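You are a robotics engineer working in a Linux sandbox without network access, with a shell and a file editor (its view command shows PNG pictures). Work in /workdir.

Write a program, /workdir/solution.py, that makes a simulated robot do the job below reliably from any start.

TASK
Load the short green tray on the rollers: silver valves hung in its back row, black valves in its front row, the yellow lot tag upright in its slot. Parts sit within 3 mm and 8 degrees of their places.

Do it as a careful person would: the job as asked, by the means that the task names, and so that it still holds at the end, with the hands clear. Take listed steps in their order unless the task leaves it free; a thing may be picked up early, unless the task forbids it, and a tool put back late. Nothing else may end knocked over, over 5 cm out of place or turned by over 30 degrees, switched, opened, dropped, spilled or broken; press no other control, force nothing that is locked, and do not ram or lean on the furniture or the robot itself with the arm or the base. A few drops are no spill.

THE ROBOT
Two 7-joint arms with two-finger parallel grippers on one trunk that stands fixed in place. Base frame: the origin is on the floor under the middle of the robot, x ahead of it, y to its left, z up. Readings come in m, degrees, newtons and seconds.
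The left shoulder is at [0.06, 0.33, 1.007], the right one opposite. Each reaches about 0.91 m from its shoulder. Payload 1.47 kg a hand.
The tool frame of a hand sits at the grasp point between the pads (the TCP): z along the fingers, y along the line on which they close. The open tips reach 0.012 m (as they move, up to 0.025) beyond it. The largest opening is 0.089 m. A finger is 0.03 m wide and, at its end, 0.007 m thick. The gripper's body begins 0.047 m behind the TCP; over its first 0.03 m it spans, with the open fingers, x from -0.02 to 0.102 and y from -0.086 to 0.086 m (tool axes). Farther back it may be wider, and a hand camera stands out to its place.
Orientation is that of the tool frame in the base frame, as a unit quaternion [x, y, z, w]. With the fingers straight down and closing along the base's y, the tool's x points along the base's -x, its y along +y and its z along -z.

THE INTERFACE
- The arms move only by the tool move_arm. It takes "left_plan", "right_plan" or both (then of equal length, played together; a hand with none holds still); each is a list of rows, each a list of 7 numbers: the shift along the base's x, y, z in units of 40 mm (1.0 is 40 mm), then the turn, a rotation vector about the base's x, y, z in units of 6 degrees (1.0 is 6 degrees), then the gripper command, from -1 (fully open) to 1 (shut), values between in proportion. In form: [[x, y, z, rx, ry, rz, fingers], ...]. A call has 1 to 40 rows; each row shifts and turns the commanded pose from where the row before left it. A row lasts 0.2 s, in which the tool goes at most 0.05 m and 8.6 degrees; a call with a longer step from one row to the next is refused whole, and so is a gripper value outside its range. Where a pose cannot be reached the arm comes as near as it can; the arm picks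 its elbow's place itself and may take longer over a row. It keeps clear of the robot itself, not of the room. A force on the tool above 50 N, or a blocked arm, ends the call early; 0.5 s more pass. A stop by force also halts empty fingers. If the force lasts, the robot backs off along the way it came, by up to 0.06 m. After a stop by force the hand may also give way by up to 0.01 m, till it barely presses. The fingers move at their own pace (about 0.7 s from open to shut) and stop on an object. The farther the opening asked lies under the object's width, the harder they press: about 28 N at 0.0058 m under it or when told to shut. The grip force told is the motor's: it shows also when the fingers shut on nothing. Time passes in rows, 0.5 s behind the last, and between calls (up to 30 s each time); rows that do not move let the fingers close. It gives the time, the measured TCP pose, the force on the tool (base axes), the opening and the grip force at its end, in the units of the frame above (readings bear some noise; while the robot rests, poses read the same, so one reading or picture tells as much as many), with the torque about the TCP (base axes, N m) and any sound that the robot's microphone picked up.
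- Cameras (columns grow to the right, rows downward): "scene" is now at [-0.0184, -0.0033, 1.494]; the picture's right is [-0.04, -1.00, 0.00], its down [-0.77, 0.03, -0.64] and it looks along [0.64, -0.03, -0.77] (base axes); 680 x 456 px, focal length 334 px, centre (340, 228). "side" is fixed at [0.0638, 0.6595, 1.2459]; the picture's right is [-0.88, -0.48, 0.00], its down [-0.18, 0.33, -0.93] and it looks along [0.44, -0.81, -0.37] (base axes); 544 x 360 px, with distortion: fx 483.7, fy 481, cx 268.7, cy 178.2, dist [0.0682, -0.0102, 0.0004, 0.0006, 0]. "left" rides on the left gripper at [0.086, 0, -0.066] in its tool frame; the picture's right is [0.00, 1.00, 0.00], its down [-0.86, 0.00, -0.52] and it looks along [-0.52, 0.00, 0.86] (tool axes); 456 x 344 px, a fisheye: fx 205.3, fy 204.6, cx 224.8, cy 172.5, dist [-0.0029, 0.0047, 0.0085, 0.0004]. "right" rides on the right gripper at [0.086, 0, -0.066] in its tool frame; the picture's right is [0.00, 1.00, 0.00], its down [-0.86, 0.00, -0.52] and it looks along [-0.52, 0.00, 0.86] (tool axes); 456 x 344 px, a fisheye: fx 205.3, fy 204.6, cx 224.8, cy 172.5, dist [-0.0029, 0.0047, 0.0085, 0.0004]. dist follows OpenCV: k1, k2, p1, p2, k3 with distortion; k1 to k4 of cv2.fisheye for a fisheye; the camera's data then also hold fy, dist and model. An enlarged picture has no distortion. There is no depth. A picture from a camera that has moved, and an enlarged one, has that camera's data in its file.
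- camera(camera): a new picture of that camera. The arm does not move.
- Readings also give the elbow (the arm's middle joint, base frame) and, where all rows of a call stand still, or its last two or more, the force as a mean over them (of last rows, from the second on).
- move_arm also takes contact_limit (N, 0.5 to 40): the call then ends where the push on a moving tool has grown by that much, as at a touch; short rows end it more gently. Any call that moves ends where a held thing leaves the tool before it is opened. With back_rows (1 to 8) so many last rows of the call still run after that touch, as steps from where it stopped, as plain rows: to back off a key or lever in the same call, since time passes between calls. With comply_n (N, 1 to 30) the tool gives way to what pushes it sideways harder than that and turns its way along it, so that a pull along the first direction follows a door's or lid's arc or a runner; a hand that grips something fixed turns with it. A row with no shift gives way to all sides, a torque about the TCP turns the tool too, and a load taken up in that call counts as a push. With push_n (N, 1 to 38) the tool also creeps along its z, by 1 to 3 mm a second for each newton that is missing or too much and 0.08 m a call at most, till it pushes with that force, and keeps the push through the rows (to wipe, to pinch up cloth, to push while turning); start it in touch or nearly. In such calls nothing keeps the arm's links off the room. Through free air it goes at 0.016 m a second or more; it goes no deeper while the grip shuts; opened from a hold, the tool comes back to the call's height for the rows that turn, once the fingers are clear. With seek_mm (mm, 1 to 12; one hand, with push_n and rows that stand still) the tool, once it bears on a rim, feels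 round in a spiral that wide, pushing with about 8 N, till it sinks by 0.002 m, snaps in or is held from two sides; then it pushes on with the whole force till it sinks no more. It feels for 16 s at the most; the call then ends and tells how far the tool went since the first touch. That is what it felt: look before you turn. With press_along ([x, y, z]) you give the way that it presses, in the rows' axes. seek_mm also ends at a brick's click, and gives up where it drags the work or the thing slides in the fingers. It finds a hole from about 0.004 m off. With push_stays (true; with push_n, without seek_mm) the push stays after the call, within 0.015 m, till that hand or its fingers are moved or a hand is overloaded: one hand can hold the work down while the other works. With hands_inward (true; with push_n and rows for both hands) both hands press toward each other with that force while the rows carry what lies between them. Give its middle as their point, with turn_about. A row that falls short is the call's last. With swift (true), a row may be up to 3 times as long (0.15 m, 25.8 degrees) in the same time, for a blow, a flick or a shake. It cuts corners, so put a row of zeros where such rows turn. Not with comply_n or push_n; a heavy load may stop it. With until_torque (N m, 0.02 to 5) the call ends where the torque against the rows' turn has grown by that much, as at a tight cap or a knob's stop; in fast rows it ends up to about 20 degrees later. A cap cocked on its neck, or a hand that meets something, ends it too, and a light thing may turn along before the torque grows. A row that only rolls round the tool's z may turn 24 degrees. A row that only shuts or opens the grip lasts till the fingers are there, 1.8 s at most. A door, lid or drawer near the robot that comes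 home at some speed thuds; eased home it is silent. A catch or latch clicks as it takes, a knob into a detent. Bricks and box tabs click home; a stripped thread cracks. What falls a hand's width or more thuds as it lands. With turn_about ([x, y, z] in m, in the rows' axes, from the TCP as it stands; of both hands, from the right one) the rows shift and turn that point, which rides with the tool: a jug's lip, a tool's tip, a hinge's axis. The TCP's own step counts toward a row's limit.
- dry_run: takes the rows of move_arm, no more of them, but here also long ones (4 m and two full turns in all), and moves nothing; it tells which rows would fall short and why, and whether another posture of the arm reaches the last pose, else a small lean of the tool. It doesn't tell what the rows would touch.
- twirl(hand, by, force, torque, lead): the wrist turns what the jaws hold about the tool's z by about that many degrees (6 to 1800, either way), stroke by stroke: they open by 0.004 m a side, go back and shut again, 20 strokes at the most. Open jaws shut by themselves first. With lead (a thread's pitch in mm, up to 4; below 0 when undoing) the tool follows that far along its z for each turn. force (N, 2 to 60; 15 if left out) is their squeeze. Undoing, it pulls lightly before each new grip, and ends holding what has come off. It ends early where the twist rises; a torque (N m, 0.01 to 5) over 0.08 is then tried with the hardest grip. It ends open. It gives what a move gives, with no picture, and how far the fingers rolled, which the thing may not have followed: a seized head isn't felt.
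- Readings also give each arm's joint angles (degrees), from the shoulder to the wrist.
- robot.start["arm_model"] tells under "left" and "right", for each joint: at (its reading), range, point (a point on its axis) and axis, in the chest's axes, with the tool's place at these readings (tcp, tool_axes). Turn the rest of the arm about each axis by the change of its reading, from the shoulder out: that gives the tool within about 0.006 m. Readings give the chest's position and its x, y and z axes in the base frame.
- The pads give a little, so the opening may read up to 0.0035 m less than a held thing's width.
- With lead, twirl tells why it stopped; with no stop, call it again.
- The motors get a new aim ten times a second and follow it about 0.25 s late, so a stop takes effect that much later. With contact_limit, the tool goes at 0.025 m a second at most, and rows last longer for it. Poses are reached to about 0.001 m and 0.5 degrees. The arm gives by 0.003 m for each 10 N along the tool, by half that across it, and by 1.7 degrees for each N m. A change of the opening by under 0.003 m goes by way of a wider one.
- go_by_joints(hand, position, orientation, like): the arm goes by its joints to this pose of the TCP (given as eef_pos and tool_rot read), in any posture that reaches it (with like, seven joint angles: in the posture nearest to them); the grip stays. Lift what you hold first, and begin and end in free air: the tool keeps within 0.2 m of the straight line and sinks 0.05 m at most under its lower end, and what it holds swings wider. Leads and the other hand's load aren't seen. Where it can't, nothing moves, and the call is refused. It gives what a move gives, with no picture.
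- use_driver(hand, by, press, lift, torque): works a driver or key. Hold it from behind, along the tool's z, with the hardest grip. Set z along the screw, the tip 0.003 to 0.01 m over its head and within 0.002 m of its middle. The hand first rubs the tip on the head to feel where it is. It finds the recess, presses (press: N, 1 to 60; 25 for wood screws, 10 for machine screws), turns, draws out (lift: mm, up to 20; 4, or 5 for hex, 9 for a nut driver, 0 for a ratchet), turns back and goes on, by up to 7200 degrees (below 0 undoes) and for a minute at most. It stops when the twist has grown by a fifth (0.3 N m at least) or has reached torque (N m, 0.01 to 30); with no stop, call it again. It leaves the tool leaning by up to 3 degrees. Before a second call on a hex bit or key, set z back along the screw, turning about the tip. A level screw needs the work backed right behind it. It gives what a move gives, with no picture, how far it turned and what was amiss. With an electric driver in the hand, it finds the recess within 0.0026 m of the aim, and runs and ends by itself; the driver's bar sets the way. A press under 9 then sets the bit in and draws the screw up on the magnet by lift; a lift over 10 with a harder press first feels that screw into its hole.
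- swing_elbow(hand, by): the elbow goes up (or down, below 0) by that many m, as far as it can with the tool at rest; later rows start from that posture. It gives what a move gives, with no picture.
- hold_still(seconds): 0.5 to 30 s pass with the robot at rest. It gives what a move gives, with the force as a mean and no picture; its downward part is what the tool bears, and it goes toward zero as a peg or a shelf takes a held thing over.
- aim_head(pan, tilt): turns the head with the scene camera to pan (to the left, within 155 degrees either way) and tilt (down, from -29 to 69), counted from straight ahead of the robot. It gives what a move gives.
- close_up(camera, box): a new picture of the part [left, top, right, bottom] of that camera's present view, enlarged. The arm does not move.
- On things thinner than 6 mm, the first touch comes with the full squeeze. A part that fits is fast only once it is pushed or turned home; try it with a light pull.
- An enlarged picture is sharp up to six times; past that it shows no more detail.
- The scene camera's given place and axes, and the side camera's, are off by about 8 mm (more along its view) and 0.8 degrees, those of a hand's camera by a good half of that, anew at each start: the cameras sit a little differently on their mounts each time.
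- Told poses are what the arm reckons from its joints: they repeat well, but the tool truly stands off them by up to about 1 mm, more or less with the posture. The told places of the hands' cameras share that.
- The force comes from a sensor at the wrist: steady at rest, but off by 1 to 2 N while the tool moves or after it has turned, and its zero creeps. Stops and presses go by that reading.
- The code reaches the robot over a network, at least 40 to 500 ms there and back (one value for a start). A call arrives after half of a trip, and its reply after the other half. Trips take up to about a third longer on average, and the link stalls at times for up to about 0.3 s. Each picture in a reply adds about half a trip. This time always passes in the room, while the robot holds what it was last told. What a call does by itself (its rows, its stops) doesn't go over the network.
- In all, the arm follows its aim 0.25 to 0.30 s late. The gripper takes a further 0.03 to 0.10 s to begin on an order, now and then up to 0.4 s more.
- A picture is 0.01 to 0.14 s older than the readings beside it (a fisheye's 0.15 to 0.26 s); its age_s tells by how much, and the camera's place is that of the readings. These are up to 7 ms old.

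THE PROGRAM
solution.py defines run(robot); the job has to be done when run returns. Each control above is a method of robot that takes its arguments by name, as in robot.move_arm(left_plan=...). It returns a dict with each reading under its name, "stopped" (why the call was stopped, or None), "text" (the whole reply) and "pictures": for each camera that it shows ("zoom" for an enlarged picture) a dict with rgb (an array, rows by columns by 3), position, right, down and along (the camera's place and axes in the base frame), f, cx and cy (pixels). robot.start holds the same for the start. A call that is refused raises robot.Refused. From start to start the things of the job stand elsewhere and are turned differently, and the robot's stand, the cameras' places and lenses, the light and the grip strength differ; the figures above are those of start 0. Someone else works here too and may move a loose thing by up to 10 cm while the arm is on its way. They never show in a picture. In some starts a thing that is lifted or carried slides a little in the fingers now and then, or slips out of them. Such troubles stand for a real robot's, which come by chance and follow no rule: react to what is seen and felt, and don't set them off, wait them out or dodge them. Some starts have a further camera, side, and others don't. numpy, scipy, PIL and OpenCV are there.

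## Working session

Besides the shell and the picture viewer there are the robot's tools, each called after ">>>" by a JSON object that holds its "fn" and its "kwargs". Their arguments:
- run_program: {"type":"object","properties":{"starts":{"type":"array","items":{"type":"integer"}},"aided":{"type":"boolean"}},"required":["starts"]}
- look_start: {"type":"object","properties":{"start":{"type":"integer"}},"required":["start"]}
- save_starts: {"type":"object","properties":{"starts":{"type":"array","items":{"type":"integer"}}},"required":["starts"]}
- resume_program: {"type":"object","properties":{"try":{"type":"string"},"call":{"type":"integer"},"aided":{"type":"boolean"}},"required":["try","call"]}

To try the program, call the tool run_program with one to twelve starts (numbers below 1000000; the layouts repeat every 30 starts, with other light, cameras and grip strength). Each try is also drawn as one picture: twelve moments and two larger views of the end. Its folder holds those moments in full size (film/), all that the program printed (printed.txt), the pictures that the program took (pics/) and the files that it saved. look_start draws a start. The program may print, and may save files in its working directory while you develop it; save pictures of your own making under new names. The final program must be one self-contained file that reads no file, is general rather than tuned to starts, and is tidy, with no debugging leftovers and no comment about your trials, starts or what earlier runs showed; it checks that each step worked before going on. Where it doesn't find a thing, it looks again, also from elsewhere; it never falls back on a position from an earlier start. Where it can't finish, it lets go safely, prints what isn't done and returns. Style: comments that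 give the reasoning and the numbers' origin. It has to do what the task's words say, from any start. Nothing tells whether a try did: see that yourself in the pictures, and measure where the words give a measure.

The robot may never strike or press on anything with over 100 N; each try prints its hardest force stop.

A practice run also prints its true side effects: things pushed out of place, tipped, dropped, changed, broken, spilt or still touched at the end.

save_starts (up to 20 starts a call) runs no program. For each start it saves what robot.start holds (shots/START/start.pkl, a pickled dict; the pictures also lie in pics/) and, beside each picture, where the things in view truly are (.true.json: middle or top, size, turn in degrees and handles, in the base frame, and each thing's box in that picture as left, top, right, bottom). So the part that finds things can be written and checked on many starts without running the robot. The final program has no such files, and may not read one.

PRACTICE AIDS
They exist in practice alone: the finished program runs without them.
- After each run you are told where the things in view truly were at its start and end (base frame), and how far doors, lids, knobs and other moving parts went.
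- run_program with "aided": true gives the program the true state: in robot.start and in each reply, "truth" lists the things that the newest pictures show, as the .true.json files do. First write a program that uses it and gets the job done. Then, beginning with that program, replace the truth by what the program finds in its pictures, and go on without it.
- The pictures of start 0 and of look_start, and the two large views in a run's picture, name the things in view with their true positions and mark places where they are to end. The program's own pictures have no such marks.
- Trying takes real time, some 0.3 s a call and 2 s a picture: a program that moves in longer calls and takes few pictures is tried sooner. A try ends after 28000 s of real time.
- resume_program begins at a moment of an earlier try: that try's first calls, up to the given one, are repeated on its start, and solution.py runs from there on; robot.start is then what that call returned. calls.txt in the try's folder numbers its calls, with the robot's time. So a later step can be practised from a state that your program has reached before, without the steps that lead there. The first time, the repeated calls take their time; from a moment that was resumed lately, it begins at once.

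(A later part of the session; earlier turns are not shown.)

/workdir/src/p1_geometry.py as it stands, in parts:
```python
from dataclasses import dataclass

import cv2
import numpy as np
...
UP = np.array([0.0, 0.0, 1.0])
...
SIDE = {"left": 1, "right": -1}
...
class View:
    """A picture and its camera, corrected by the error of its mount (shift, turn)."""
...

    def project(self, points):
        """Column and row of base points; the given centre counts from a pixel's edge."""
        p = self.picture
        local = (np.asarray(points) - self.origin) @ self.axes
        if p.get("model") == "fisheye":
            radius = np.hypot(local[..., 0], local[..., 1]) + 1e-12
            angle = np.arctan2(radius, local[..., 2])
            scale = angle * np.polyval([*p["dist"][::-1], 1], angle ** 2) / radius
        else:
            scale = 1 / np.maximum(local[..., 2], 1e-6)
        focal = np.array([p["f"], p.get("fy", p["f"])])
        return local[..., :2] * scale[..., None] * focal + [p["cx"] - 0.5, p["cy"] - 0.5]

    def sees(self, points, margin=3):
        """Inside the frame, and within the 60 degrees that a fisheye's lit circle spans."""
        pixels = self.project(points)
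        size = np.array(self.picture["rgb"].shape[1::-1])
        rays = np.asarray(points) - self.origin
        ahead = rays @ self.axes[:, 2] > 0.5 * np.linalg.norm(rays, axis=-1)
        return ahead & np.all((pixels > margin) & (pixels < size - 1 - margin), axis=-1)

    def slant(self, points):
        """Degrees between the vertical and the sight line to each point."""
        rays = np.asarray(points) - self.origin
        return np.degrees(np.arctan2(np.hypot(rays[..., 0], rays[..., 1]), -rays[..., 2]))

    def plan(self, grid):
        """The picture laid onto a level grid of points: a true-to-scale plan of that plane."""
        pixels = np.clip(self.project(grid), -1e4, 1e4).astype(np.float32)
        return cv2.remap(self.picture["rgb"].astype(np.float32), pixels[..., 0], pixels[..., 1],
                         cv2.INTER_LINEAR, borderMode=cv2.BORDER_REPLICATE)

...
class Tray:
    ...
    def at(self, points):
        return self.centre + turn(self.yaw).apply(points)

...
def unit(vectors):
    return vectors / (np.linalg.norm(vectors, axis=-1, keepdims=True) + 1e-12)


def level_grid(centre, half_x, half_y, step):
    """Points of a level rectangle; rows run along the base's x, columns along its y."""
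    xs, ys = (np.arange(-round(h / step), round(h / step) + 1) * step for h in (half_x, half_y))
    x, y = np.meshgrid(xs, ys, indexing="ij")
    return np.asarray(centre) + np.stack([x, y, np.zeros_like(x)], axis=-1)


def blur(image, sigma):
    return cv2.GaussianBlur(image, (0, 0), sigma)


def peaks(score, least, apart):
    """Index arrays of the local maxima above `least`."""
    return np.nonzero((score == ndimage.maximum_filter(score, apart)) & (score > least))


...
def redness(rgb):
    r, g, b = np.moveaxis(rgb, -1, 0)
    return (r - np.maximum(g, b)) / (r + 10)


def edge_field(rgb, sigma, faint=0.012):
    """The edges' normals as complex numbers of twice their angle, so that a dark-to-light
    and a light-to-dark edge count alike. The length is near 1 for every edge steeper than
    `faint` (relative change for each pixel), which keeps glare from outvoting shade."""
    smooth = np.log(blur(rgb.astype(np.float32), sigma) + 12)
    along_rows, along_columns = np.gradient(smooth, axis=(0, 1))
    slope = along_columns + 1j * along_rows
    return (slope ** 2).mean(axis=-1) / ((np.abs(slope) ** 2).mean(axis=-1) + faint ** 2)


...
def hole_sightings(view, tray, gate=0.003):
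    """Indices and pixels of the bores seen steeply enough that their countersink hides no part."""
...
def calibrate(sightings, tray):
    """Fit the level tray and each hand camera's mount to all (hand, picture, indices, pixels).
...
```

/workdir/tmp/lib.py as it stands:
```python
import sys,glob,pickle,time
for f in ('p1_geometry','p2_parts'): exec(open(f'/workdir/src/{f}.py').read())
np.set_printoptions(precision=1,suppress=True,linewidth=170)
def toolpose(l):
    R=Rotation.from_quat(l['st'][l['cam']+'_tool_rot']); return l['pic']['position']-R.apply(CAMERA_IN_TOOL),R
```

View /workdir/tmp/a.png

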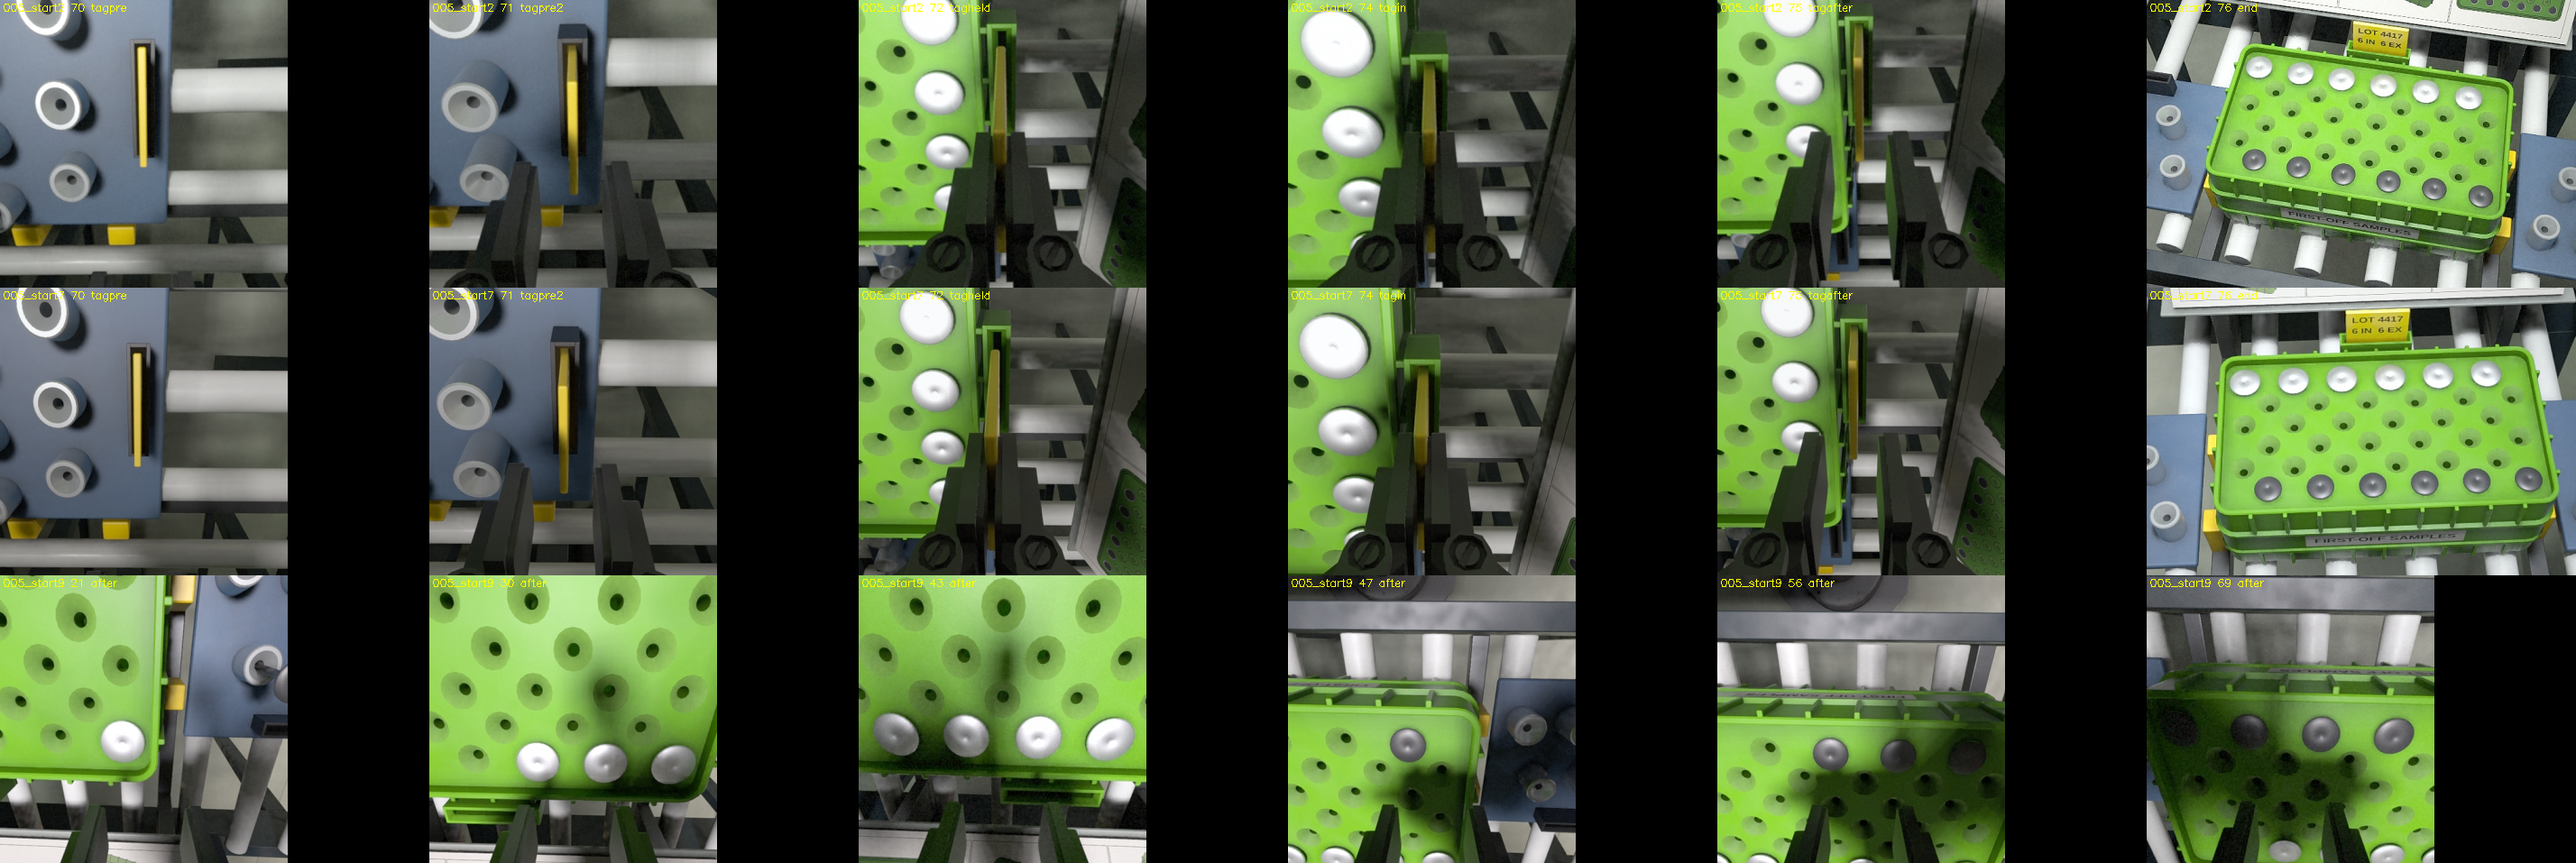

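```bash
cd /workdir; python - <<'E'
s=open('src/p1_geometry.py').read()
s=s.replace("from dataclasses import dataclass\n","from dataclasses import dataclass\nfrom functools import cached_property\n")
s=s.replace('''    def project(self, points):''','''    @cached_property
    def edges(self):
        return edge_field(self.picture["rgb"], 1.2)

    def project(self, points):''')
s=s.replace("def edge_field(rgb, sigma, faint=0.012):","def edge_field(rgb, sigma, faint=0.025):")
open('src/p1_geometry.py','w').write(s)
E
cat > src/p2_parts.py <<'E'


# ---- Finding the valves and the tag ----

# A valve's place is the centre of its head's upper edge; heights count from the tray's deck.
HEAD_RADIUS = {"silver": 0.0147, "black": 0.0122, "red": 0.0137}
HEAD_MARGIN, STEM_RADIUS, VALVE_LENGTH = 0.002, 0.00275, 0.0945
HEAD_IN_CARRIER = 0.001
TAG_WIDTH, TAG_HEIGHT, TAG_TOP_IN_CARRIER = 0.060, 0.065, -0.025
GOOD_FIT = 0.55     # a head's outline scores 0.7 to 0.95, rollers and sleeves stay under 0.45


def search(score, centre, spans, step):
    """The best point and its score within centre +- spans: on a grid, then on a finer one."""
    best, spans = np.asarray(centre, float), np.asarray(spans, float)
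    for _ in range(2):
        axes = [np.arange(-round(span / step), round(span / step) + 1) * step for span in spans]
        points = best + np.stack(np.meshgrid(*axes, indexing="ij"), axis=-1).reshape(-1, len(axes))
        scores = score(points)
        best, spans, step = points[scores.argmax()], np.minimum(spans, step), step / 4
    return best, scores.max()


def outline_score(view, points, tangents):
    """For each point of a supposed outline: 1 where an edge runs along it, -1 where across."""
    pixels = view.project(points)
    run = view.project(points + 1e-4 * tangents) - pixels
    normal = 1j * (run[..., 0] + 1j * run[..., 1])
    seen = ndimage.map_coordinates(view.edges, [pixels[..., 1], pixels[..., 0]], order=1)
    return (seen * np.exp(-2j * np.angle(normal))).real


def head_score(view, places, kind):
    """How well level heads fit at these places. A head's outline is its upper edge on the far
    side and the lower edge of its margin on the side toward the camera."""
    angles = np.linspace(0, 2 * np.pi, 48, endpoint=False)
    radii = np.column_stack([np.cos(angles), np.sin(angles), np.zeros(48)])
    near = radii @ (view.origin - places.mean(axis=0)) > 0
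    outline = places[:, None] + HEAD_RADIUS[kind] * radii - HEAD_MARGIN * near[:, None] * UP
    return outline_score(view, outline, np.cross(UP, radii)).mean(axis=-1)


def fit_head(views, kind, guess, spans):
    """The place within guess +- spans where a head of that kind fits best, and its score."""
    return search(lambda places: np.mean([head_score(view, places, kind) for view in views], axis=0),
                  guess, spans, 0.0007)


def ring_score(field, radius):
    """For each pixel: how well edges run round a circle of that many pixels (1 at best)."""
    reach = int(radius + 4)
    rows, columns = np.mgrid[-reach:reach + 1, -reach:reach + 1]
    offset = columns + 1j * rows
    ring = np.exp(-0.5 * ((np.abs(offset) - radius) / 0.7) ** 2)
    kernel = ring / ring.sum() * np.exp(2j * np.angle(offset))
    return sum(cv2.filter2D(part(field).astype(np.float32), -1, part(kernel).astype(np.float32))
               for part in (np.real, np.imag))


def identify_head(views, guess, spans):
    """The kind and place of the head near a guess, or None.

    Silver is tried before black, as its domed face holds smaller circles too."""
    for kind in HEAD_RADIUS:
        place, score = fit_head(views, kind, guess, spans)
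        if score > GOOD_FIT:
            colours = [view.plan(level_grid(place, 0.006, 0.006, 0.001)) for view in views]
            return "red" if redness(np.mean(colours, axis=(0, 1, 2))) > 0.35 else kind, place
    return None


def survey_heads(views, grid):
    """(kind, place) of the heads at about the grid's height, from overlapping pictures.

    A head lies at the same spot in the plans of all pictures. The sleeves' rings, which look
    much alike, stand lower and so shift from plan to plan: two pictures have to agree."""
    step = grid[0, 1, 1] - grid[0, 0, 1]
    usable = np.array([view.sees(grid, 15) & (view.slant(grid) < 48) for view in views])
    fields = [edge_field(view.plan(grid), 1.0) for view in views]
    rings = [np.max([ring_score(field, radius / step) for radius in HEAD_RADIUS.values()], axis=0)
             for field in fields]
    agreed = np.sort(ndimage.maximum_filter(rings, (1, 3, 3)) * usable, axis=0)[-2]
    found = [identify_head([view for view, valid in zip(views, usable[:, i, j]) if valid],
                           grid[i, j], [0.002, 0.002, 0.003])
             for i, j in zip(*peaks(blur(agreed, 0.7), 0.4, round(0.04 / step)))
             if usable[:, i, j].sum() >= 2]
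    return [head for head in found if head]


def held_valve(looks, kind, depth):
    """Head and tip of the valve in the fingers, in the tool's frame, and the stem's score.

    `looks` are (view, TCP, tool rotation) with the same grip: the valve stays put in them while
    the ground behind it changes, which matters as the polished stem mirrors the green deck.
    `depth` is how far beyond the TCP the head was taken."""
    looks = [(view, tcp, tool.as_matrix().T) for view, tcp, tool in looks]
    view, tcp, axes = looks[0]
    camera, down = axes @ (view.origin - tcp), axes @ -UP
    level = unit(np.cross([0, 1, 0], down))

    def evidence(points, tangents):
        return np.mean([outline_score(view, tcp + points @ axes, tangents @ axes)
                        for view, tcp, axes in looks], axis=0)

    # The pads centre the head; it may have slid down them by some millimetres.
    def head_fit(heads):
        return np.mean([head_score(view, tcp + heads @ axes, kind) for view, tcp, axes in looks], axis=0)

    head, _ = search(head_fit, [0, 0, depth + 0.006], [0, 0.0015, 0.010], 0.0005)

    # One camera gives the stem's sideways lean by its two long edges, and its lean toward the
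    # camera by where those edges end, the length being known.
    def tip_of(toward, aside):
        lean = np.multiply.outer(toward, level) + np.multiply.outer(aside, [0, 1, 0])
        return head + VALVE_LENGTH * unit(VALVE_LENGTH * down + lean)

    def flanks(tips, shares):
        axis = (tips - head)[:, None]
        middle = head + shares[:, None] * axis
        across = STEM_RADIUS * unit(np.cross(axis, middle - camera))
        return np.mean([evidence(middle + sign * across, axis) for sign in (-1, 1)], axis=0)

    (aside,), score = search(lambda x: flanks(tip_of(0 * x[:, 0], x[:, 0]), np.linspace(0.4, 0.9, 40)).mean(axis=1),
                             [0], [0.018], 0.0004)
    return head, tip_of, flanks, aside, score, camera
E
cd tmp; cat > t6.py <<'E'
from lib import *
M=pickle.load(open('cal.pkl','rb'))
for d in M:
    L=pickle.load(open(d+'/log.pkl','rb')); tray,mounts=M[d]; t0=time.time()
    T=[t for l in L[:18] for t in l['truth'] if 'valve' in t['name'] and 'carr' not in t['name']]
    for tag in ('surveyzoom',):
      for h,s in SIDE.items():
        V=[View(l['pic'],mounts[h]) for l in L if l['tag']==tag and l['cam']==h]
        H=survey_heads(V,level_grid(tray.at([0,s*0.3,HEAD_IN_CARRIER]),0.14,0.16,0.0008))
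        o=[]
        for k,p in H:
            t=min(T,key=lambda t:np.linalg.norm(t['centre'][:2]-p[:2])); e=np.linalg.norm(t['centre'][:2]-p[:2]-[-0.002,0.002])
            o.append(f"{k[0]}{'' if t['name'][0]==k[0] and e<0.004 else '!!'}[{fit_head(V,'silver',p,[.002,.002,.003])[1]*10:.0f},{fit_head(V,'black',p,[.002,.002,.003])[1]*10:.0f},{(p-tray.centre)[2]*1000:.0f}]")
        print(d[8:],h,len(H),*o)
    for tag,key in (('pre','head'),('after','hole')):
      for kind in ('silver','black'):
        E=[]
        for l in L:
            if l['tag']==tag and l['kind']==kind:
                g=np.r_[l[key][:2],tray.centre[2]+(0.001 if tag=='pre' else 0.003)]; v=[View(l['pic'],mounts[l['cam']])]
                p,sc=fit_head(v,kind,g,[0.012,0.012,0]); o=fit_head(v,'black' if kind=='silver' else 'silver',g,[0.012,0.012,0])[1]; E.append(np.r_[(p-g)[:2]*1000,sc*10,o*10])
        E=np.array(E); print('   ',tag,kind,E[:3,:2].mean(0),E[3:,:2].mean(0),'min',E[:,2].min().round(1),'other max',E[:,3].max().round(1), round(time.time()-t0))
E
python t6.py
```

```text
004_start0 left 7 b[3,7,1] s[8,9,4] b[4,8,2] s[9,8,1] b[4,7,1] r[7,8,-3] s[9,9,1]
004_start0 right 7 r[4,6,1] s[8,9,1] s[8,9,-1] b[4,8,-0] s[9,7,-0] b[3,8,-0] b[3,8,2]
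    pre silver [2.7 0.5] [ 1.5 -0.5] min 7.1 other max 6.4 4
    pre black [2.3 0.7] [ 1.4 -0.6] min 7.9 other max 3.8 4
    after silver [ 1.5 -0. ] [ 0.8 -2.2] min 9.6 other max 8.3 5
    after black [0.3 1.1] [-0.6 -2.4] min 9.5 other max 4.9 5
005_start1 left 7 b[3,8,0] b[3,8,2] s[9,9,3] s[8,9,-1] b[3,7,-2] s[9,9,1] r[7,8,-2]
005_start1 right 6 s[8,9,-0] s[8,9,-2] b[4,8,2] s[9,8,-0] b[4,8,0] b[3,8,3]
    pre silver [1.6 0.5] [2.2 0.6] min 6.5 other max 6.7 4
    pre black [1.9 0.4] [1.8 0.1] min 8.2 other max 4.2 4
    after silver [ 1.1 -0.3] [ 1.2 -0.6] min 9.7 other max 8.1 5
    after black [-0.3  0.2] [ 0.2 -1.8] min 8.7 other max 5.6 5
005_start11 left 7 s[8,9,3] b[4,8,-1] b[4,8,3] s[9,8,-2] s[9,9,-1] r[7,8,-3] b[4,8,-3]
005_start11 right 7 s[8,9,-1] b[4,9,1] s[8,9,1] r[5,6,-0] b[3,7,2] b[3,7,0] s[9,7,0]
    pre silver [2.6 0.7] [2.9 1.1] min 7.4 other max 6.5 4
    pre black [2.2 1. ] [2.8 0.1] min 7.6 other max 4.3 4
    after silver [ 1.6 -0.8] [-3.2 -1.5] min 2.4 other max 8.0 5
    after black [-6.2  4.3] [-7.8  3.3] min 2.2 other max 4.0 5
005_start2 left 7 b[4,8,-0] b[4,7,3] s[7,7,3] s[8,8,-2] b[4,7,-3] s[9,9,1] r[7,8,-3]
005_start2 right 7 r[6,8,-3] s[8,9,-1] b[4,8,1] s[8,9,-1] b[4,7,-1] s[9,8,-1] b[4,7,2]
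    pre silver [1.4 1.3] [1.3 0.7] min 8.2 other max 7.0 3
    pre black [1.  1.2] [ 1.2 -0.1] min 7.8 other max 4.0 4
    after silver [0.7 1.6] [ 0.1 -0.4] min 9.6 other max 8.1 4
    after black [-0.3  0.9] [-1.6 -1.1] min 8.7 other max 4.9 5
005_start3 left 7 b[4,7,2] b[4,7,4] s[8,9,4] s[8,9,0] s[9,9,2] b[4,7,-2] r[7,8,-1]
005_start3 right 7 b[3,9,3] s[8,9,0] s[8,9,-0] r[5,8,0] s[9,8,0] b[3,7,3] b[3,7,1]
    pre silver [1.3 0.2] [1.5 1.1] min 6.7 other max 7.1 4
    pre black [ 1.1 -0.6] [1.6 1.3] min 8.2 other max 4.5 5
    after silver [ 0.2 -0. ] [-2.3 -0.8] min 2.3 other max 8.4 5
    after black [-2.4  1.2] [-4.9 -0.6] min 1.8 other max 4.8 6
005_start7 left 7 b[4,7,1] s[8,9,0] b[4,8,3] s[9,8,3] b[3,7,-2] r[7,8,-2] s[9,8,2]
005_start7 right 7 r[5,8,3] s[8,9,1] s[8,9,0] b[4,8,1] s[8,8,1] b[3,7,3] b[4,7,-1]
    pre silver [2.1 1.2] [1.7 0.2] min 6.8 other max 6.6 3
    pre black [2.  1.6] [ 1.6 -1.2] min 7.9 other max 4.1 4
    after silver [0.8 1.2] [0.8 0.2] min 9.7 other max 8.3 4
    after black [-0.3  0.5] [-1.  -1.2] min 9.3 other max 5.5 5
005_start9 left 7 b[4,8,1] b[4,8,2] s[6,7,3] s[8,9,3] s[8,9,1] r[7,8,-3] b[3,7,0]
005_start9 right 7 r[6,8,-2] s[8,9,1] s[8,9,1] b[4,8,3] s[9,7,-1] b[3,8,2] b[4,8,1]
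    pre silver [2. 1.] [2.4 0.1] min 7.6 other max 6.8 3
    pre black [1.8 1. ] [ 2.5 -0.5] min 7.6 other max 3.7 4
    after silver [1.7 0.7] [ 1.6 -1. ] min 9.7 other max 8.0 4
    after black [0.3 1.6] [ 0.2 -1.6] min 9.2 other max 5.1 5
```

```bash
cd /workdir/tmp; cat > t9.py <<'E'
from lib import *
import lib
M=pickle.load(open('cal.pkl','rb')); SS=[]
for d in M:
    if d.endswith(('start3','start11')): continue
    L=pickle.load(open(d+'/log.pkl','rb')); tray,mounts=M[d]
    SS.append((tray,L[0]['c'],[(l['cam'],l['pic'],*hole_sightings(View(l['pic'],mounts[l['cam']]),tray)) for l in L if l['tag']=='cal']))
for rp,hp in [(23.2,46.8),(23.3,46.8),(23.4,46.8),(23.3,47),(23.4,47),(23.5,47),(23.1,46.6),(23.3,46.6),(23.3,47.2)]:
    lib.HOLES[:]=np.array([[(row - 2.5) * rp, (k - 2.75 + row % 2 / 2) * hp, 0.0] for row in range(6) for k in range(6)])/1000
    R=[(calibrate(S,t),c) for t,c,S in SS]
    print(rp,hp,round(np.mean([r[0][2] for r in R]),3),np.mean([r[0].centre-c for r,c in R],0)*1000)
E
python t9.py
cat > t8.py <<'E'
from lib import *
M=pickle.load(open('cal.pkl','rb')); ims=[]; A=[]
for d in M:
    if d.endswith(('start3','start11')): continue
    L=pickle.load(open(d+'/log.pkl','rb')); tray,mounts=M[d]
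    for k,l in enumerate(L):
        if l['tag']=='held':
            ls=[L[k-1],l] if L[k-1]['tag']=='lifted' else [l]
            looks=[(View(q['pic'],mounts[q['cam']]),*toolpose(q)) for q in ls]
            head,tip_of,flanks,aside,score,camera=held_valve(looks,l['kind'],0.0145)
            tcp,R=toolpose(l)
            t=[t for t in l['truth'] if t['centre'][2]>0.9 and np.linalg.norm(t['centre']-tcp)<0.12][0]
            mid=R.inv().apply(t['centre']-tcp)
            A.append(np.r_[head*1000,mid*1000])
            tip=tip_of(np.array([2*(mid[0]+0.001)]),np.array([aside]))[0]
            s=np.arange(0.7,1.2,0.003)[:,None,None]; w=np.arange(-0.006,0.0061,0.0003)[None,:,None]
            P=head+s*(tip-head)+w*np.array([0,1,0])
            if len(looks)==2:
                ims.append(np.hstack([(255*(v.plan(tcp+P@R.as_matrix().T)[...,::-1]/255.)**0.6).astype(np.uint8) for v,tcp,R in looks]))
A=np.array(A); print(A[::4]); print('dz',np.mean(A[:,5]-A[:,2]),np.std(A[:,5]-A[:,2]))
S=ims[:48]
cv2.imwrite('a.png',cv2.resize(np.vstack([np.hstack(S[i:i+12]) for i in range(0,48,12)]),None,fx=1.8,fy=1.8))
E
python t8.py
```

```text
23.2 46.8 0.196 [-0.4  0.2 -1.1]
23.3 46.8 0.21 [-0.4  0.2 -1.3]
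23.4 46.8 0.25 [-0.4  0.2 -1.5]
23.3 47 0.194 [-0.4  0.1 -1.6]
23.4 47 0.213 [-0.4  0.1 -1.7]
23.5 47 0.249 [-0.4  0.1 -1.9]
23.1 46.6 0.199 [-0.5  0.2 -0.7]
23.3 46.6 0.252 [-0.5  0.2 -1. ]
23.3 47.2 0.194 [-0.4  0.1 -1.8]
[[ 0.  -0.8 12.4 -0.2  2.7 60. ]
 [ 0.  -0.2 14.1  2.5 -0.1 61.4]
 [ 0.   0.5 10.  -1.6  2.1 61.1]
 [ 0.   0.5 12.8 -0.5  1.5 61.3]
 [ 0.  -0.1 13.5  2.6 -0.2 60.7]
 [ 0.   0.4 13.6  0.1  2.1 61.2]
 [ 0.   0.8 12.2 -2.3  2.4 61.3]
 [ 0.   0.1 15.8 -0.  -0.5 64.9]
 [ 0.  -0.1 10.2 -4.1  1.9 61.3]
 [ 0.  -0.2 13.   0.6  2.4 61.5]
 [ 0.   0.4 13.3  0.8  0.2 61.9]
 [ 0.  -0.6 12.  -1.6  1.6 61.2]
 [ 0.   0.2 10.  -0.6  3.  61.7]
 [ 0.   0.4 16.1  2.4 -0.5 64. ]
 [ 0.   1.4 12.4 -1.2  3.8 60.3]]
dz 48.618044520300394 1.254027967168255
```

View /workdir/tmp/a.png

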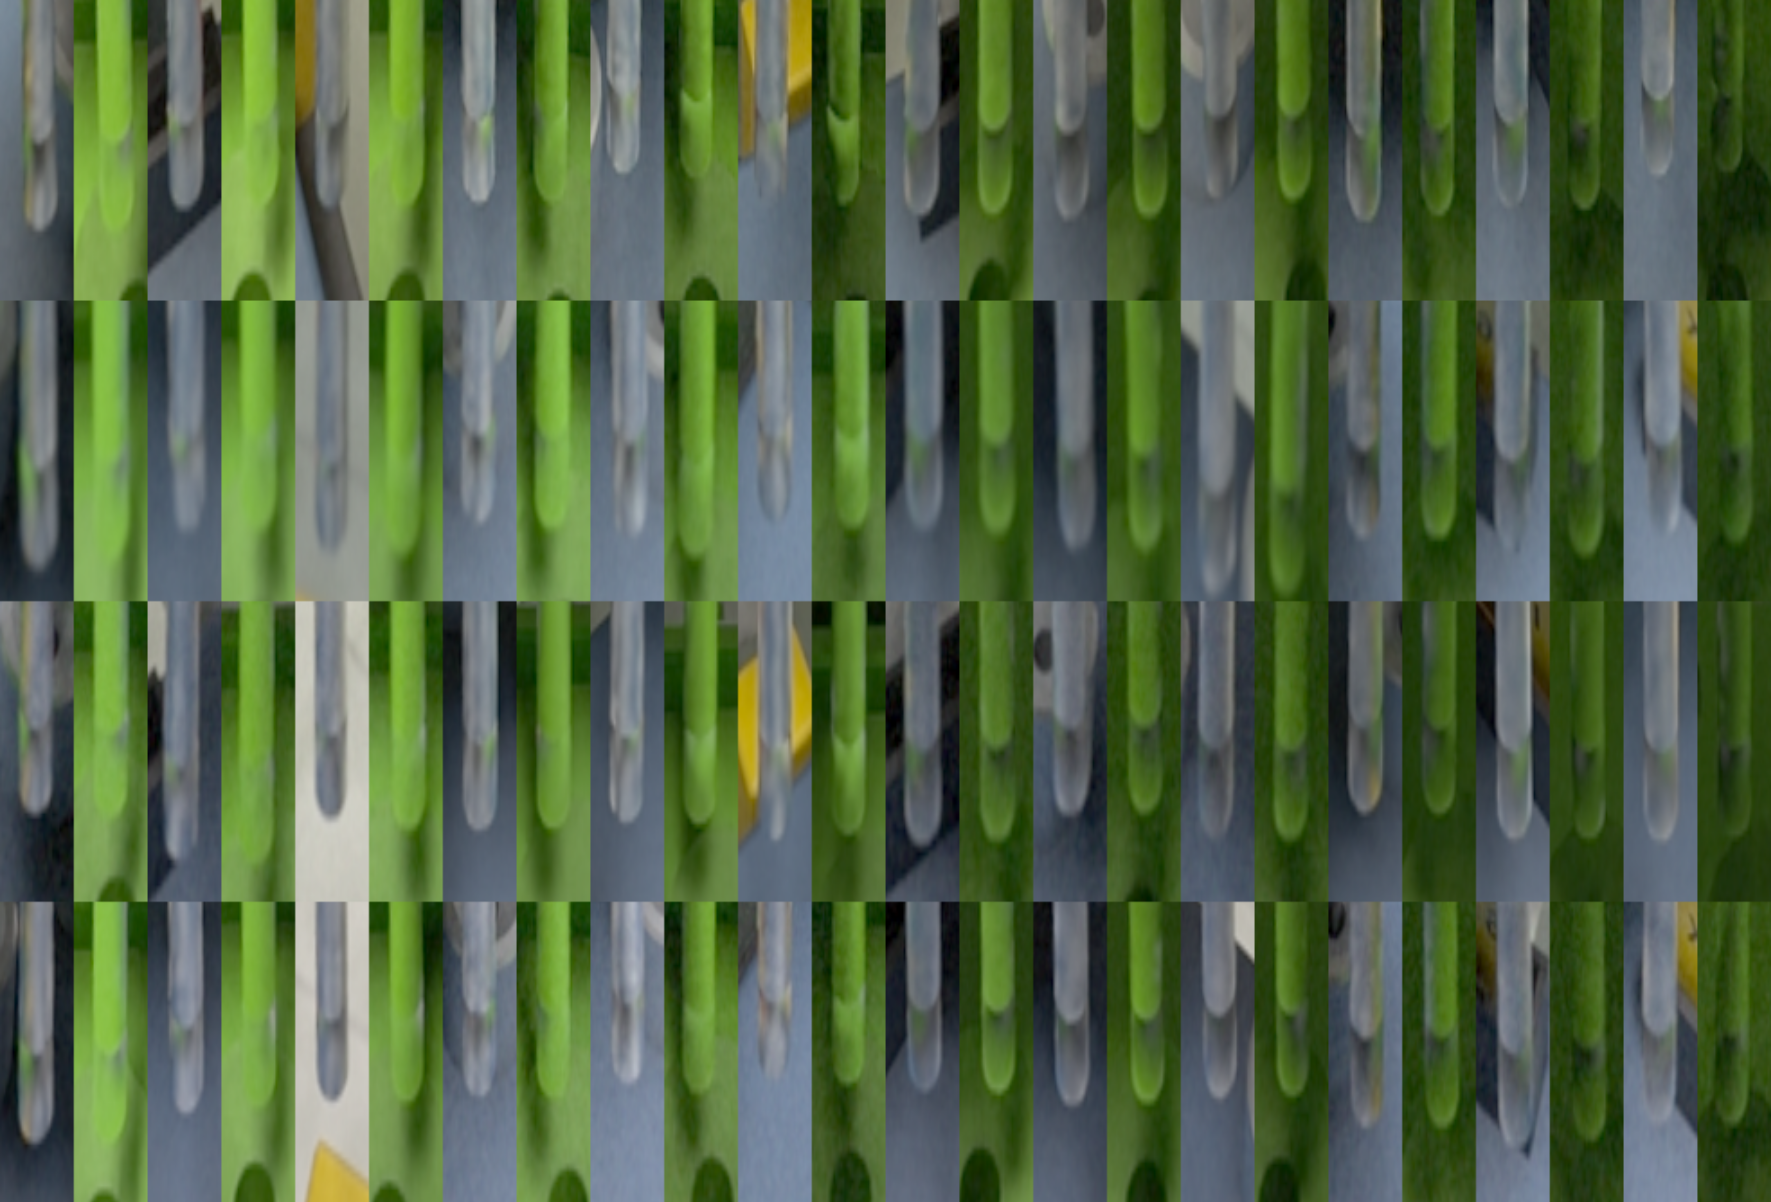

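```bash
cd /workdir; python - <<'E'
s=open('src/p2_parts.py').read()
a=s.index("    # One camera gives the stem's")
s=s[:a]+'''    # One camera gives the stem's sideways lean by its two long edges, and its lean toward the
    # camera by where those edges end, the length being known.
    def stems(toward, aside):
        lean = np.multiply.outer(toward, level) + np.multiply.outer(aside, [0, 1, 0])
        return unit(VALVE_LENGTH * down + lean)[:, None]

    def flanks(stem, first, last):
        middle = head + np.arange(first, last, 0.001)[:, None] * stem
        across = STEM_RADIUS * unit(np.cross(stem, middle - camera))
        return np.mean([evidence(middle + sign * across, stem) for sign in (-1, 1)], axis=(0, 2))

    def arc(stem, distance):
        angles = np.radians(np.linspace(-50, 50, 7))[:, None]
        radii = -np.cos(angles) * level + np.sin(angles) * [0, 1, 0]
        return evidence(head + distance * stem + STEM_RADIUS * radii, np.cross(down, radii)).mean(axis=1)

    def end_fit(x):
        # The keeper groove, 12 mm above the end, looks like the end: both have to fit.
        stem, end = stems(x[:, 0], aside), VALVE_LENGTH
        return (flanks(stem, end - 0.016, end) - flanks(stem, end + 0.005, end + 0.016)
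                + 0.5 * (arc(stem, end) + arc(stem, end - 0.012)))

    (aside,), score = search(lambda x: flanks(stems(0, x[:, 0]), 0.04, 0.085), [0], [0.018], 0.0004)
    (toward,), e = search(end_fit, [0], [0.014], 0.0004)
    return head, head + VALVE_LENGTH * stems([toward], aside)[0, 0], (score,e)
'''
open('src/p2_parts.py','w').write(s)
E
cd tmp; cat > t8.py <<'E'
from lib import *
M=pickle.load(open('cal.pkl','rb')); ims=[]; A=[]
for d in M:
    if d.endswith(('start3','start11')): continue
    L=pickle.load(open(d+'/log.pkl','rb')); tray,mounts=M[d]
    for k,l in enumerate(L):
        if l['tag']=='held':
            ls=[L[k-1],l] if L[k-1]['tag']=='lifted' else [l]
            looks=[(View(q['pic'],mounts[q['cam']]),*toolpose(q)) for q in ls]
            head,tip,sc=held_valve(looks,l['kind'],0.0145)
            t1=held_valve(looks[-1:],l['kind'],0.0145)[1]
            tcp,R=toolpose(l)
            t=[t for t in l['truth'] if t['centre'][2]>0.9 and np.linalg.norm(t['centre']-tcp)<0.12][0]
            mid=R.inv().apply(t['centre']-tcp)
            A.append(np.r_[head*1000,tip*1000,(mid-(head+tip)/2)*1000,np.array(sc)*10,(t1-tip)[0]*1000,np.degrees(np.arccos(-unit(R.apply(tip-head))[2])),t['tilt']])
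            s=np.arange(0.7,1.2,0.003)[:,None,None]; w=np.arange(-0.006,0.0061,0.0003)[None,:,None]
            P=head+s*(tip-head)+w*np.array([0,1,0])
            if len(looks)==2:
                ims.append(np.hstack([(255*(v.plan(tcp+P@R.as_matrix().T)[...,::-1]/255.)**0.6).astype(np.uint8) for v,tcp,R in looks]))
A=np.array(A); print(A[::2]); print(A.mean(0),A.std(0),A.min(0),A.max(0),sep='\n')
S=ims[:48]
cv2.imwrite('a.png',cv2.resize(np.vstack([np.hstack(S[i:i+12]) for i in range(0,48,12)]),None,fx=1,fy=1))
E
python t8.py
```

```text
[[  0.   -0.8  12.4  10.    4.7 106.2  -5.2   0.7   0.7   9.2  12.7   0.    7.4   3. ]
 [  0.    0.   10.   10.    3.7 103.9  -7.2   0.5   4.3   8.8   8.8   0.    8.1   2. ]
 [  0.   -0.2  14.1   6.7  -0.5 108.4  -0.8   0.3   0.2   7.9   7.6   0.    2.1   2. ]
 [  0.    0.6  10.2  11.6   3.9 104.   -6.4  -0.1   3.8   9.1   9.5   0.    8.2   2. ]
 [  0.    0.5  10.   10.1   4.1 103.9  -6.7  -0.2   4.2   8.1  13.1   0.    8.2   2. ]
 [  0.    0.1  12.9  15.3   0.6 106.1  -5.2   0.8   0.4   8.4   9.4   0.    7.3   2. ]
 [  0.    0.5  12.8  11.3   3.5 106.5  -6.2  -0.5   1.7   8.6   3.4 -13.    7.7   3. ]
 [  0.   -0.4  13.5  14.    5.3 106.8  -7.5  -0.8   1.1   8.9   4.4  -3.3  10.3   3. ]
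 [  0.   -0.1  13.5   5.4   0.5 107.8  -0.1  -0.4   0.1   8.6   2.6   2.    0.8   1. ]
 [  0.   -0.5  13.6   3.3   5.2 107.9  -1.6  -0.5   1.    7.5   9.4  -2.2   3.3   3. ]
 [  0.    0.4  13.6  -0.3   4.7 108.    0.3  -0.5   0.4   7.    4.4   0.6   1.2   3. ]
 [  0.   -0.2  13.6   6.5   0.9 107.9  -1.2  -0.3   0.    8.2   4.1   0.5   1.8   2. ]
 [  0.    0.8  12.2   1.9   7.1 106.5  -3.2  -1.5   1.9   8.6  11.6   0.7   3.4   3. ]
 [  0.    0.   11.3   9.9   4.8 105.1  -8.2  -0.6   3.5   8.9   8.3   0.    8.8   2. ]
 [  0.    0.1  15.8   8.2   1.8 109.9  -4.1  -1.4   2.1   8.3   4.4   1.4   3.4   3. ]
 [  0.    0.5  11.8   1.3   3.6 106.2  -2.1  -1.    2.8   8.6  10.    1.1   2.8   2. ]
 [  0.   -0.1  10.2   4.2   5.5 104.5  -6.2  -0.8   3.9   8.7   8.1  -0.1   5.7   2. ]
 [  0.    0.2  10.9   3.7   2.6 105.3  -1.6  -0.3   3.4   7.6   6.4  11.8   1.7   2. ]
 [  0.   -0.2  13.   13.8   5.7 106.3  -6.3  -0.3   1.9   8.1   6.6  -0.8   9.    3. ]
 [  0.    0.2  13.6  11.8   4.8 107.3  -8.1  -0.3   1.7   8.7   6.2  -0.7   9.1   2. ]
 [  0.    0.4  13.3   9.5  -0.4 107.3  -4.    0.2   1.6   8.2   7.9  -0.7   3.7   3. ]
 [  0.    0.6  13.8   1.1   5.6 108.1  -2.1  -1.    0.6   7.9  12.    0.9   1.6   2. ]
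 [  0.   -0.6  12.   10.6   4.8 105.7  -6.9  -0.5   2.3   8.8   7.1   0.2   8.6   3. ]
 [  0.    0.9  12.1   2.2  -0.1 106.6  -1.   -0.6   2.1   8.4   7.3   6.5   2.9   3. ]
 [  0.    0.2  10.    3.2   4.8 104.3  -2.2   0.5   4.5   9.   10.9   8.4   3.6   2. ]
 [  0.    1.4  13.   -1.5   4.6 107.4  -0.8  -0.3   0.5   9.1   7.8   4.    1.9   2. ]
 [  0.    0.4  16.1   9.5   1.1 110.1  -2.4  -1.3   0.8   8.4   4.6   0.7   4.3   2. ]
 [  0.    1.2  12.9   1.    5.  107.3  -0.7  -0.1   1.5   9.3  12.6  -0.    2.5   2. ]
 [  0.    1.4  12.4   3.8   5.6 106.7  -3.1   0.3   0.7   8.7   6.3   0.9   5.2   3. ]
 [  0.    1.1  12.    2.8   1.6 106.5  -1.1  -1.3   2.4   7.5   8.6  13.    2.5   3. ]]
[  0.    0.3  12.7   6.    2.9 106.8  -3.   -0.3   1.5   8.4   7.6   1.8   4.1   2.3]
[0.  0.5 1.3 4.5 2.2 1.3 2.6 0.6 1.3 0.6 2.7 4.3 2.6 0.6]
[  0.   -0.8  10.   -2.   -1.2 103.9  -8.2  -1.5  -1.    6.6   2.6 -13.    0.8   1. ]
[  0.    1.5  16.1  15.9   7.1 110.1   4.3   0.8   4.5   9.3  14.3  13.   10.3   3. ]
```

View /workdir/tmp/a.png

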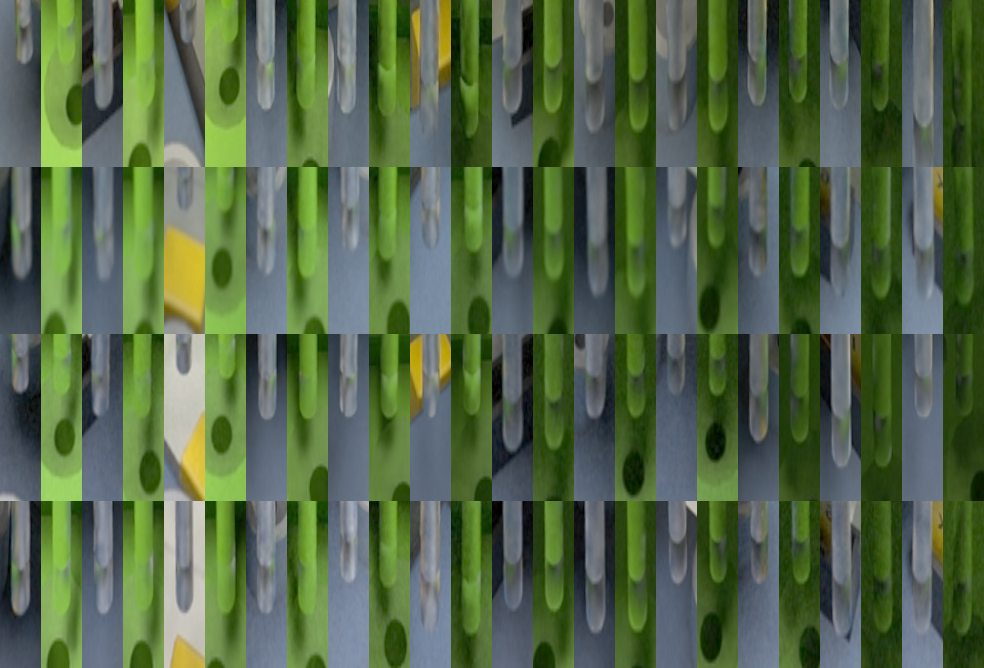

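```bash
cd /workdir; sed -i 's/radii = -np.cos(angles) \* level/radii = np.cos(angles) * level/' src/p2_parts.py; cd tmp; sed -i 's/print(A\[::2\]); //' t8.py; python t8.py; sed -i 's/return edge_field(self.picture\["rgb"\], 1.2)/return edge_field(self.picture["rgb"], 1.2, 0.012)/' ../src/p1_geometry.py; python t8.py
```

```text
[  0.    0.3  12.7   3.5   2.9 107.   -1.7  -0.3   1.5   8.4  11.9   3.6   2.6   2.3]
[0.  0.5 1.3 3.8 2.2 1.3 1.8 0.6 1.3 0.6 3.2 4.7 2.  0.6]
[  0.   -0.8  10.   -3.1  -1.2 103.8  -7.3  -1.5  -1.    6.6   5.1  -5.9   0.6   1. ]
[  0.    1.5  16.1  16.2   7.1 110.5   0.7   0.8   4.5   9.3  18.9  13.1   8.7   3. ]
[  0.    0.2  12.8   4.1   2.9 107.1  -2.   -0.3   1.4   8.7  12.6   3.4   3.    2.3]
[0.  0.5 1.2 4.3 2.2 1.3 2.2 0.6 1.2 0.6 3.4 5.5 2.3 0.6]
[  0.   -1.   10.   -2.1  -1.2 103.9  -7.7  -1.5  -1.1   7.1   3.7 -18.7   0.6   1. ]
[  0.    1.5  16.1  16.2   7.  110.5   1.9   0.9   4.3   9.4  20.5  13.1   9.5   3. ]
```

View /workdir/tmp/a.png

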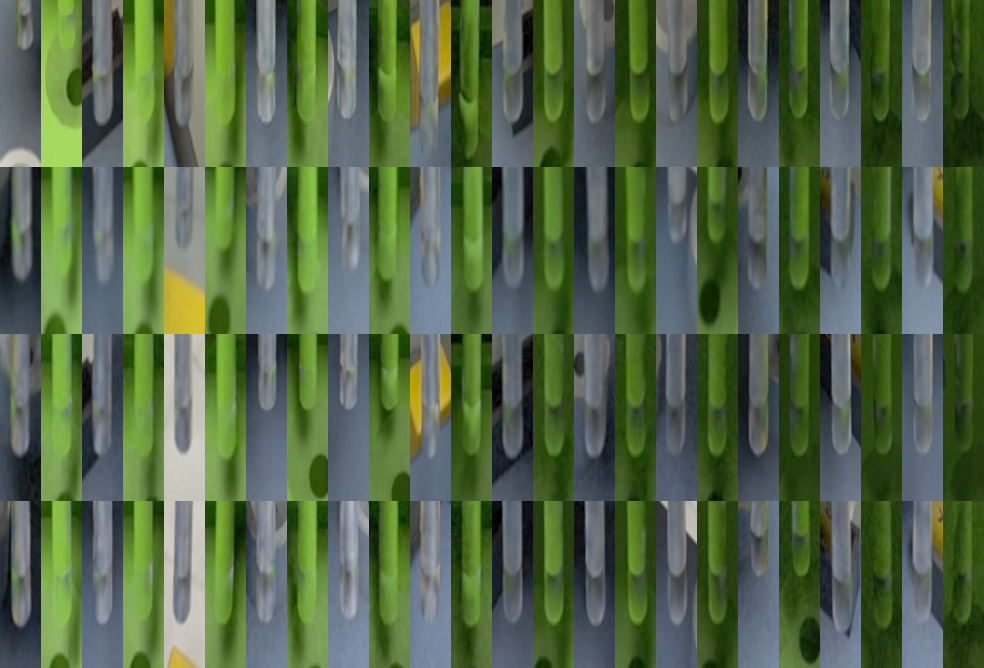

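```bash
cd /workdir; sed -i 's/return edge_field(self.picture\["rgb"\], 1.2, 0.012)/return edge_field(self.picture["rgb"], 1.2)/' src/p1_geometry.py; cd tmp; cat > t10.py <<'E'
from lib import *
M=pickle.load(open('cal.pkl','rb')); A=[]; P=[]
a=np.linspace(0,2*np.pi,48,endpoint=False); radii=np.c_[np.cos(a),np.sin(a),0*a]; tang=np.cross(UP,radii)
rs=np.arange(0.008,0.016,0.00025)
for d in M:
    if d.endswith(('start3','start11')): continue
    L=pickle.load(open(d+'/log.pkl','rb')); tray,mounts=M[d]
    for k,l in enumerate(L):
        if l['tag']=='pre':
            v=View(l['pic'],mounts[l['cam']])
            head,_=fit_head([v],l['kind'],np.r_[l['head'][:2],tray.centre[2]+0.001],[0.008,0.008,0])
            def sc(X): return np.mean([outline_score(v,X[:,None]+r*radii,tang).mean(-1) for r in (0.0098,0.0128)],0)
            s,e=search(sc,head-[0,0,0.060],[0.008,0.008,0],0.0006)
            P.append([outline_score(v,s+r*radii,tang).mean() for r in rs])
            lf=L[k+1]; tcp,R=toolpose(lf)
            t=[t for t in lf['truth'] if t['centre'][2]>0.9 and np.linalg.norm(t['centre']-tcp)<0.12][0]
            t0=min((t for t in l['truth'] if 'valve' in t['name']),key=lambda t:np.linalg.norm(t['centre']-head))
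            A.append(np.r_[(s-head)[:2]*1000,e*10,(t0['centre']-head)[:2]*1000,(t0['centre']-s)[:2]*1000])
A=np.array(A); print(A[::5]); print(A.mean(0),A.std(0),A.min(0),A.max(0),sep='\n'); print(np.c_[rs*1000,np.mean(P,0)*10].T)
E
python t10.py
```

```text
[[-6.6  3.3  3.4 -2.9  1.3  3.7 -2. ]
 [-6.1  4.8  5.4 -1.9  2.9  4.3 -1.9]
 [-5.5  3.   5.6 -1.5  2.7  4.  -0.3]
 [-3.7  5.5  4.5 -2.4  1.5  1.3 -4. ]
 [-7.8  8.   4.9 -2.2  1.9  5.6 -6.1]
 [-5.5  1.5  4.1 -1.9  2.   3.7  0.5]
 [-6.1  3.5  4.3 -1.5  1.8  4.6 -1.7]
 [-3.9  5.5  5.5 -1.5  1.6  2.4 -4. ]
 [-3.   5.4  5.1 -2.1  1.8  0.9 -3.6]
 [-5.   3.2  5.1 -2.   2.4  2.9 -0.7]
 [-5.1  0.7  4.5 -2.1  1.1  3.   0.4]
 [-5.   1.3  3.6 -2.2  1.5  2.7  0.2]]
[-5.3  3.7  4.5 -2.1  1.7  3.1 -2. ]
[1.1 1.5 0.7 0.5 0.6 1.1 1.5]
[-7.8  0.7  3.4 -3.1  0.3  0.4 -6.1]
[-2.   8.   5.6 -1.   2.9  5.6  1. ]
[[ 8.   8.2  8.5  8.8  9.   9.3  9.5  9.8 10.  10.3 10.5 10.8 11.  11.3 11.5 11.8 12.  12.3 12.5 12.8 13.  13.3 13.5 13.8 14.  14.3 14.5 14.8 15.  15.3 15.5 15.8]
 [ 0.4  1.1  1.9  2.6  3.   3.5  3.9  4.1  4.   3.4  2.7  2.1  1.9  2.1  2.7  3.4  3.9  4.4  4.7  5.   5.   4.9  4.8  4.5  4.   3.6  3.2  3.   2.9  2.8  2.7  2.5]]
```

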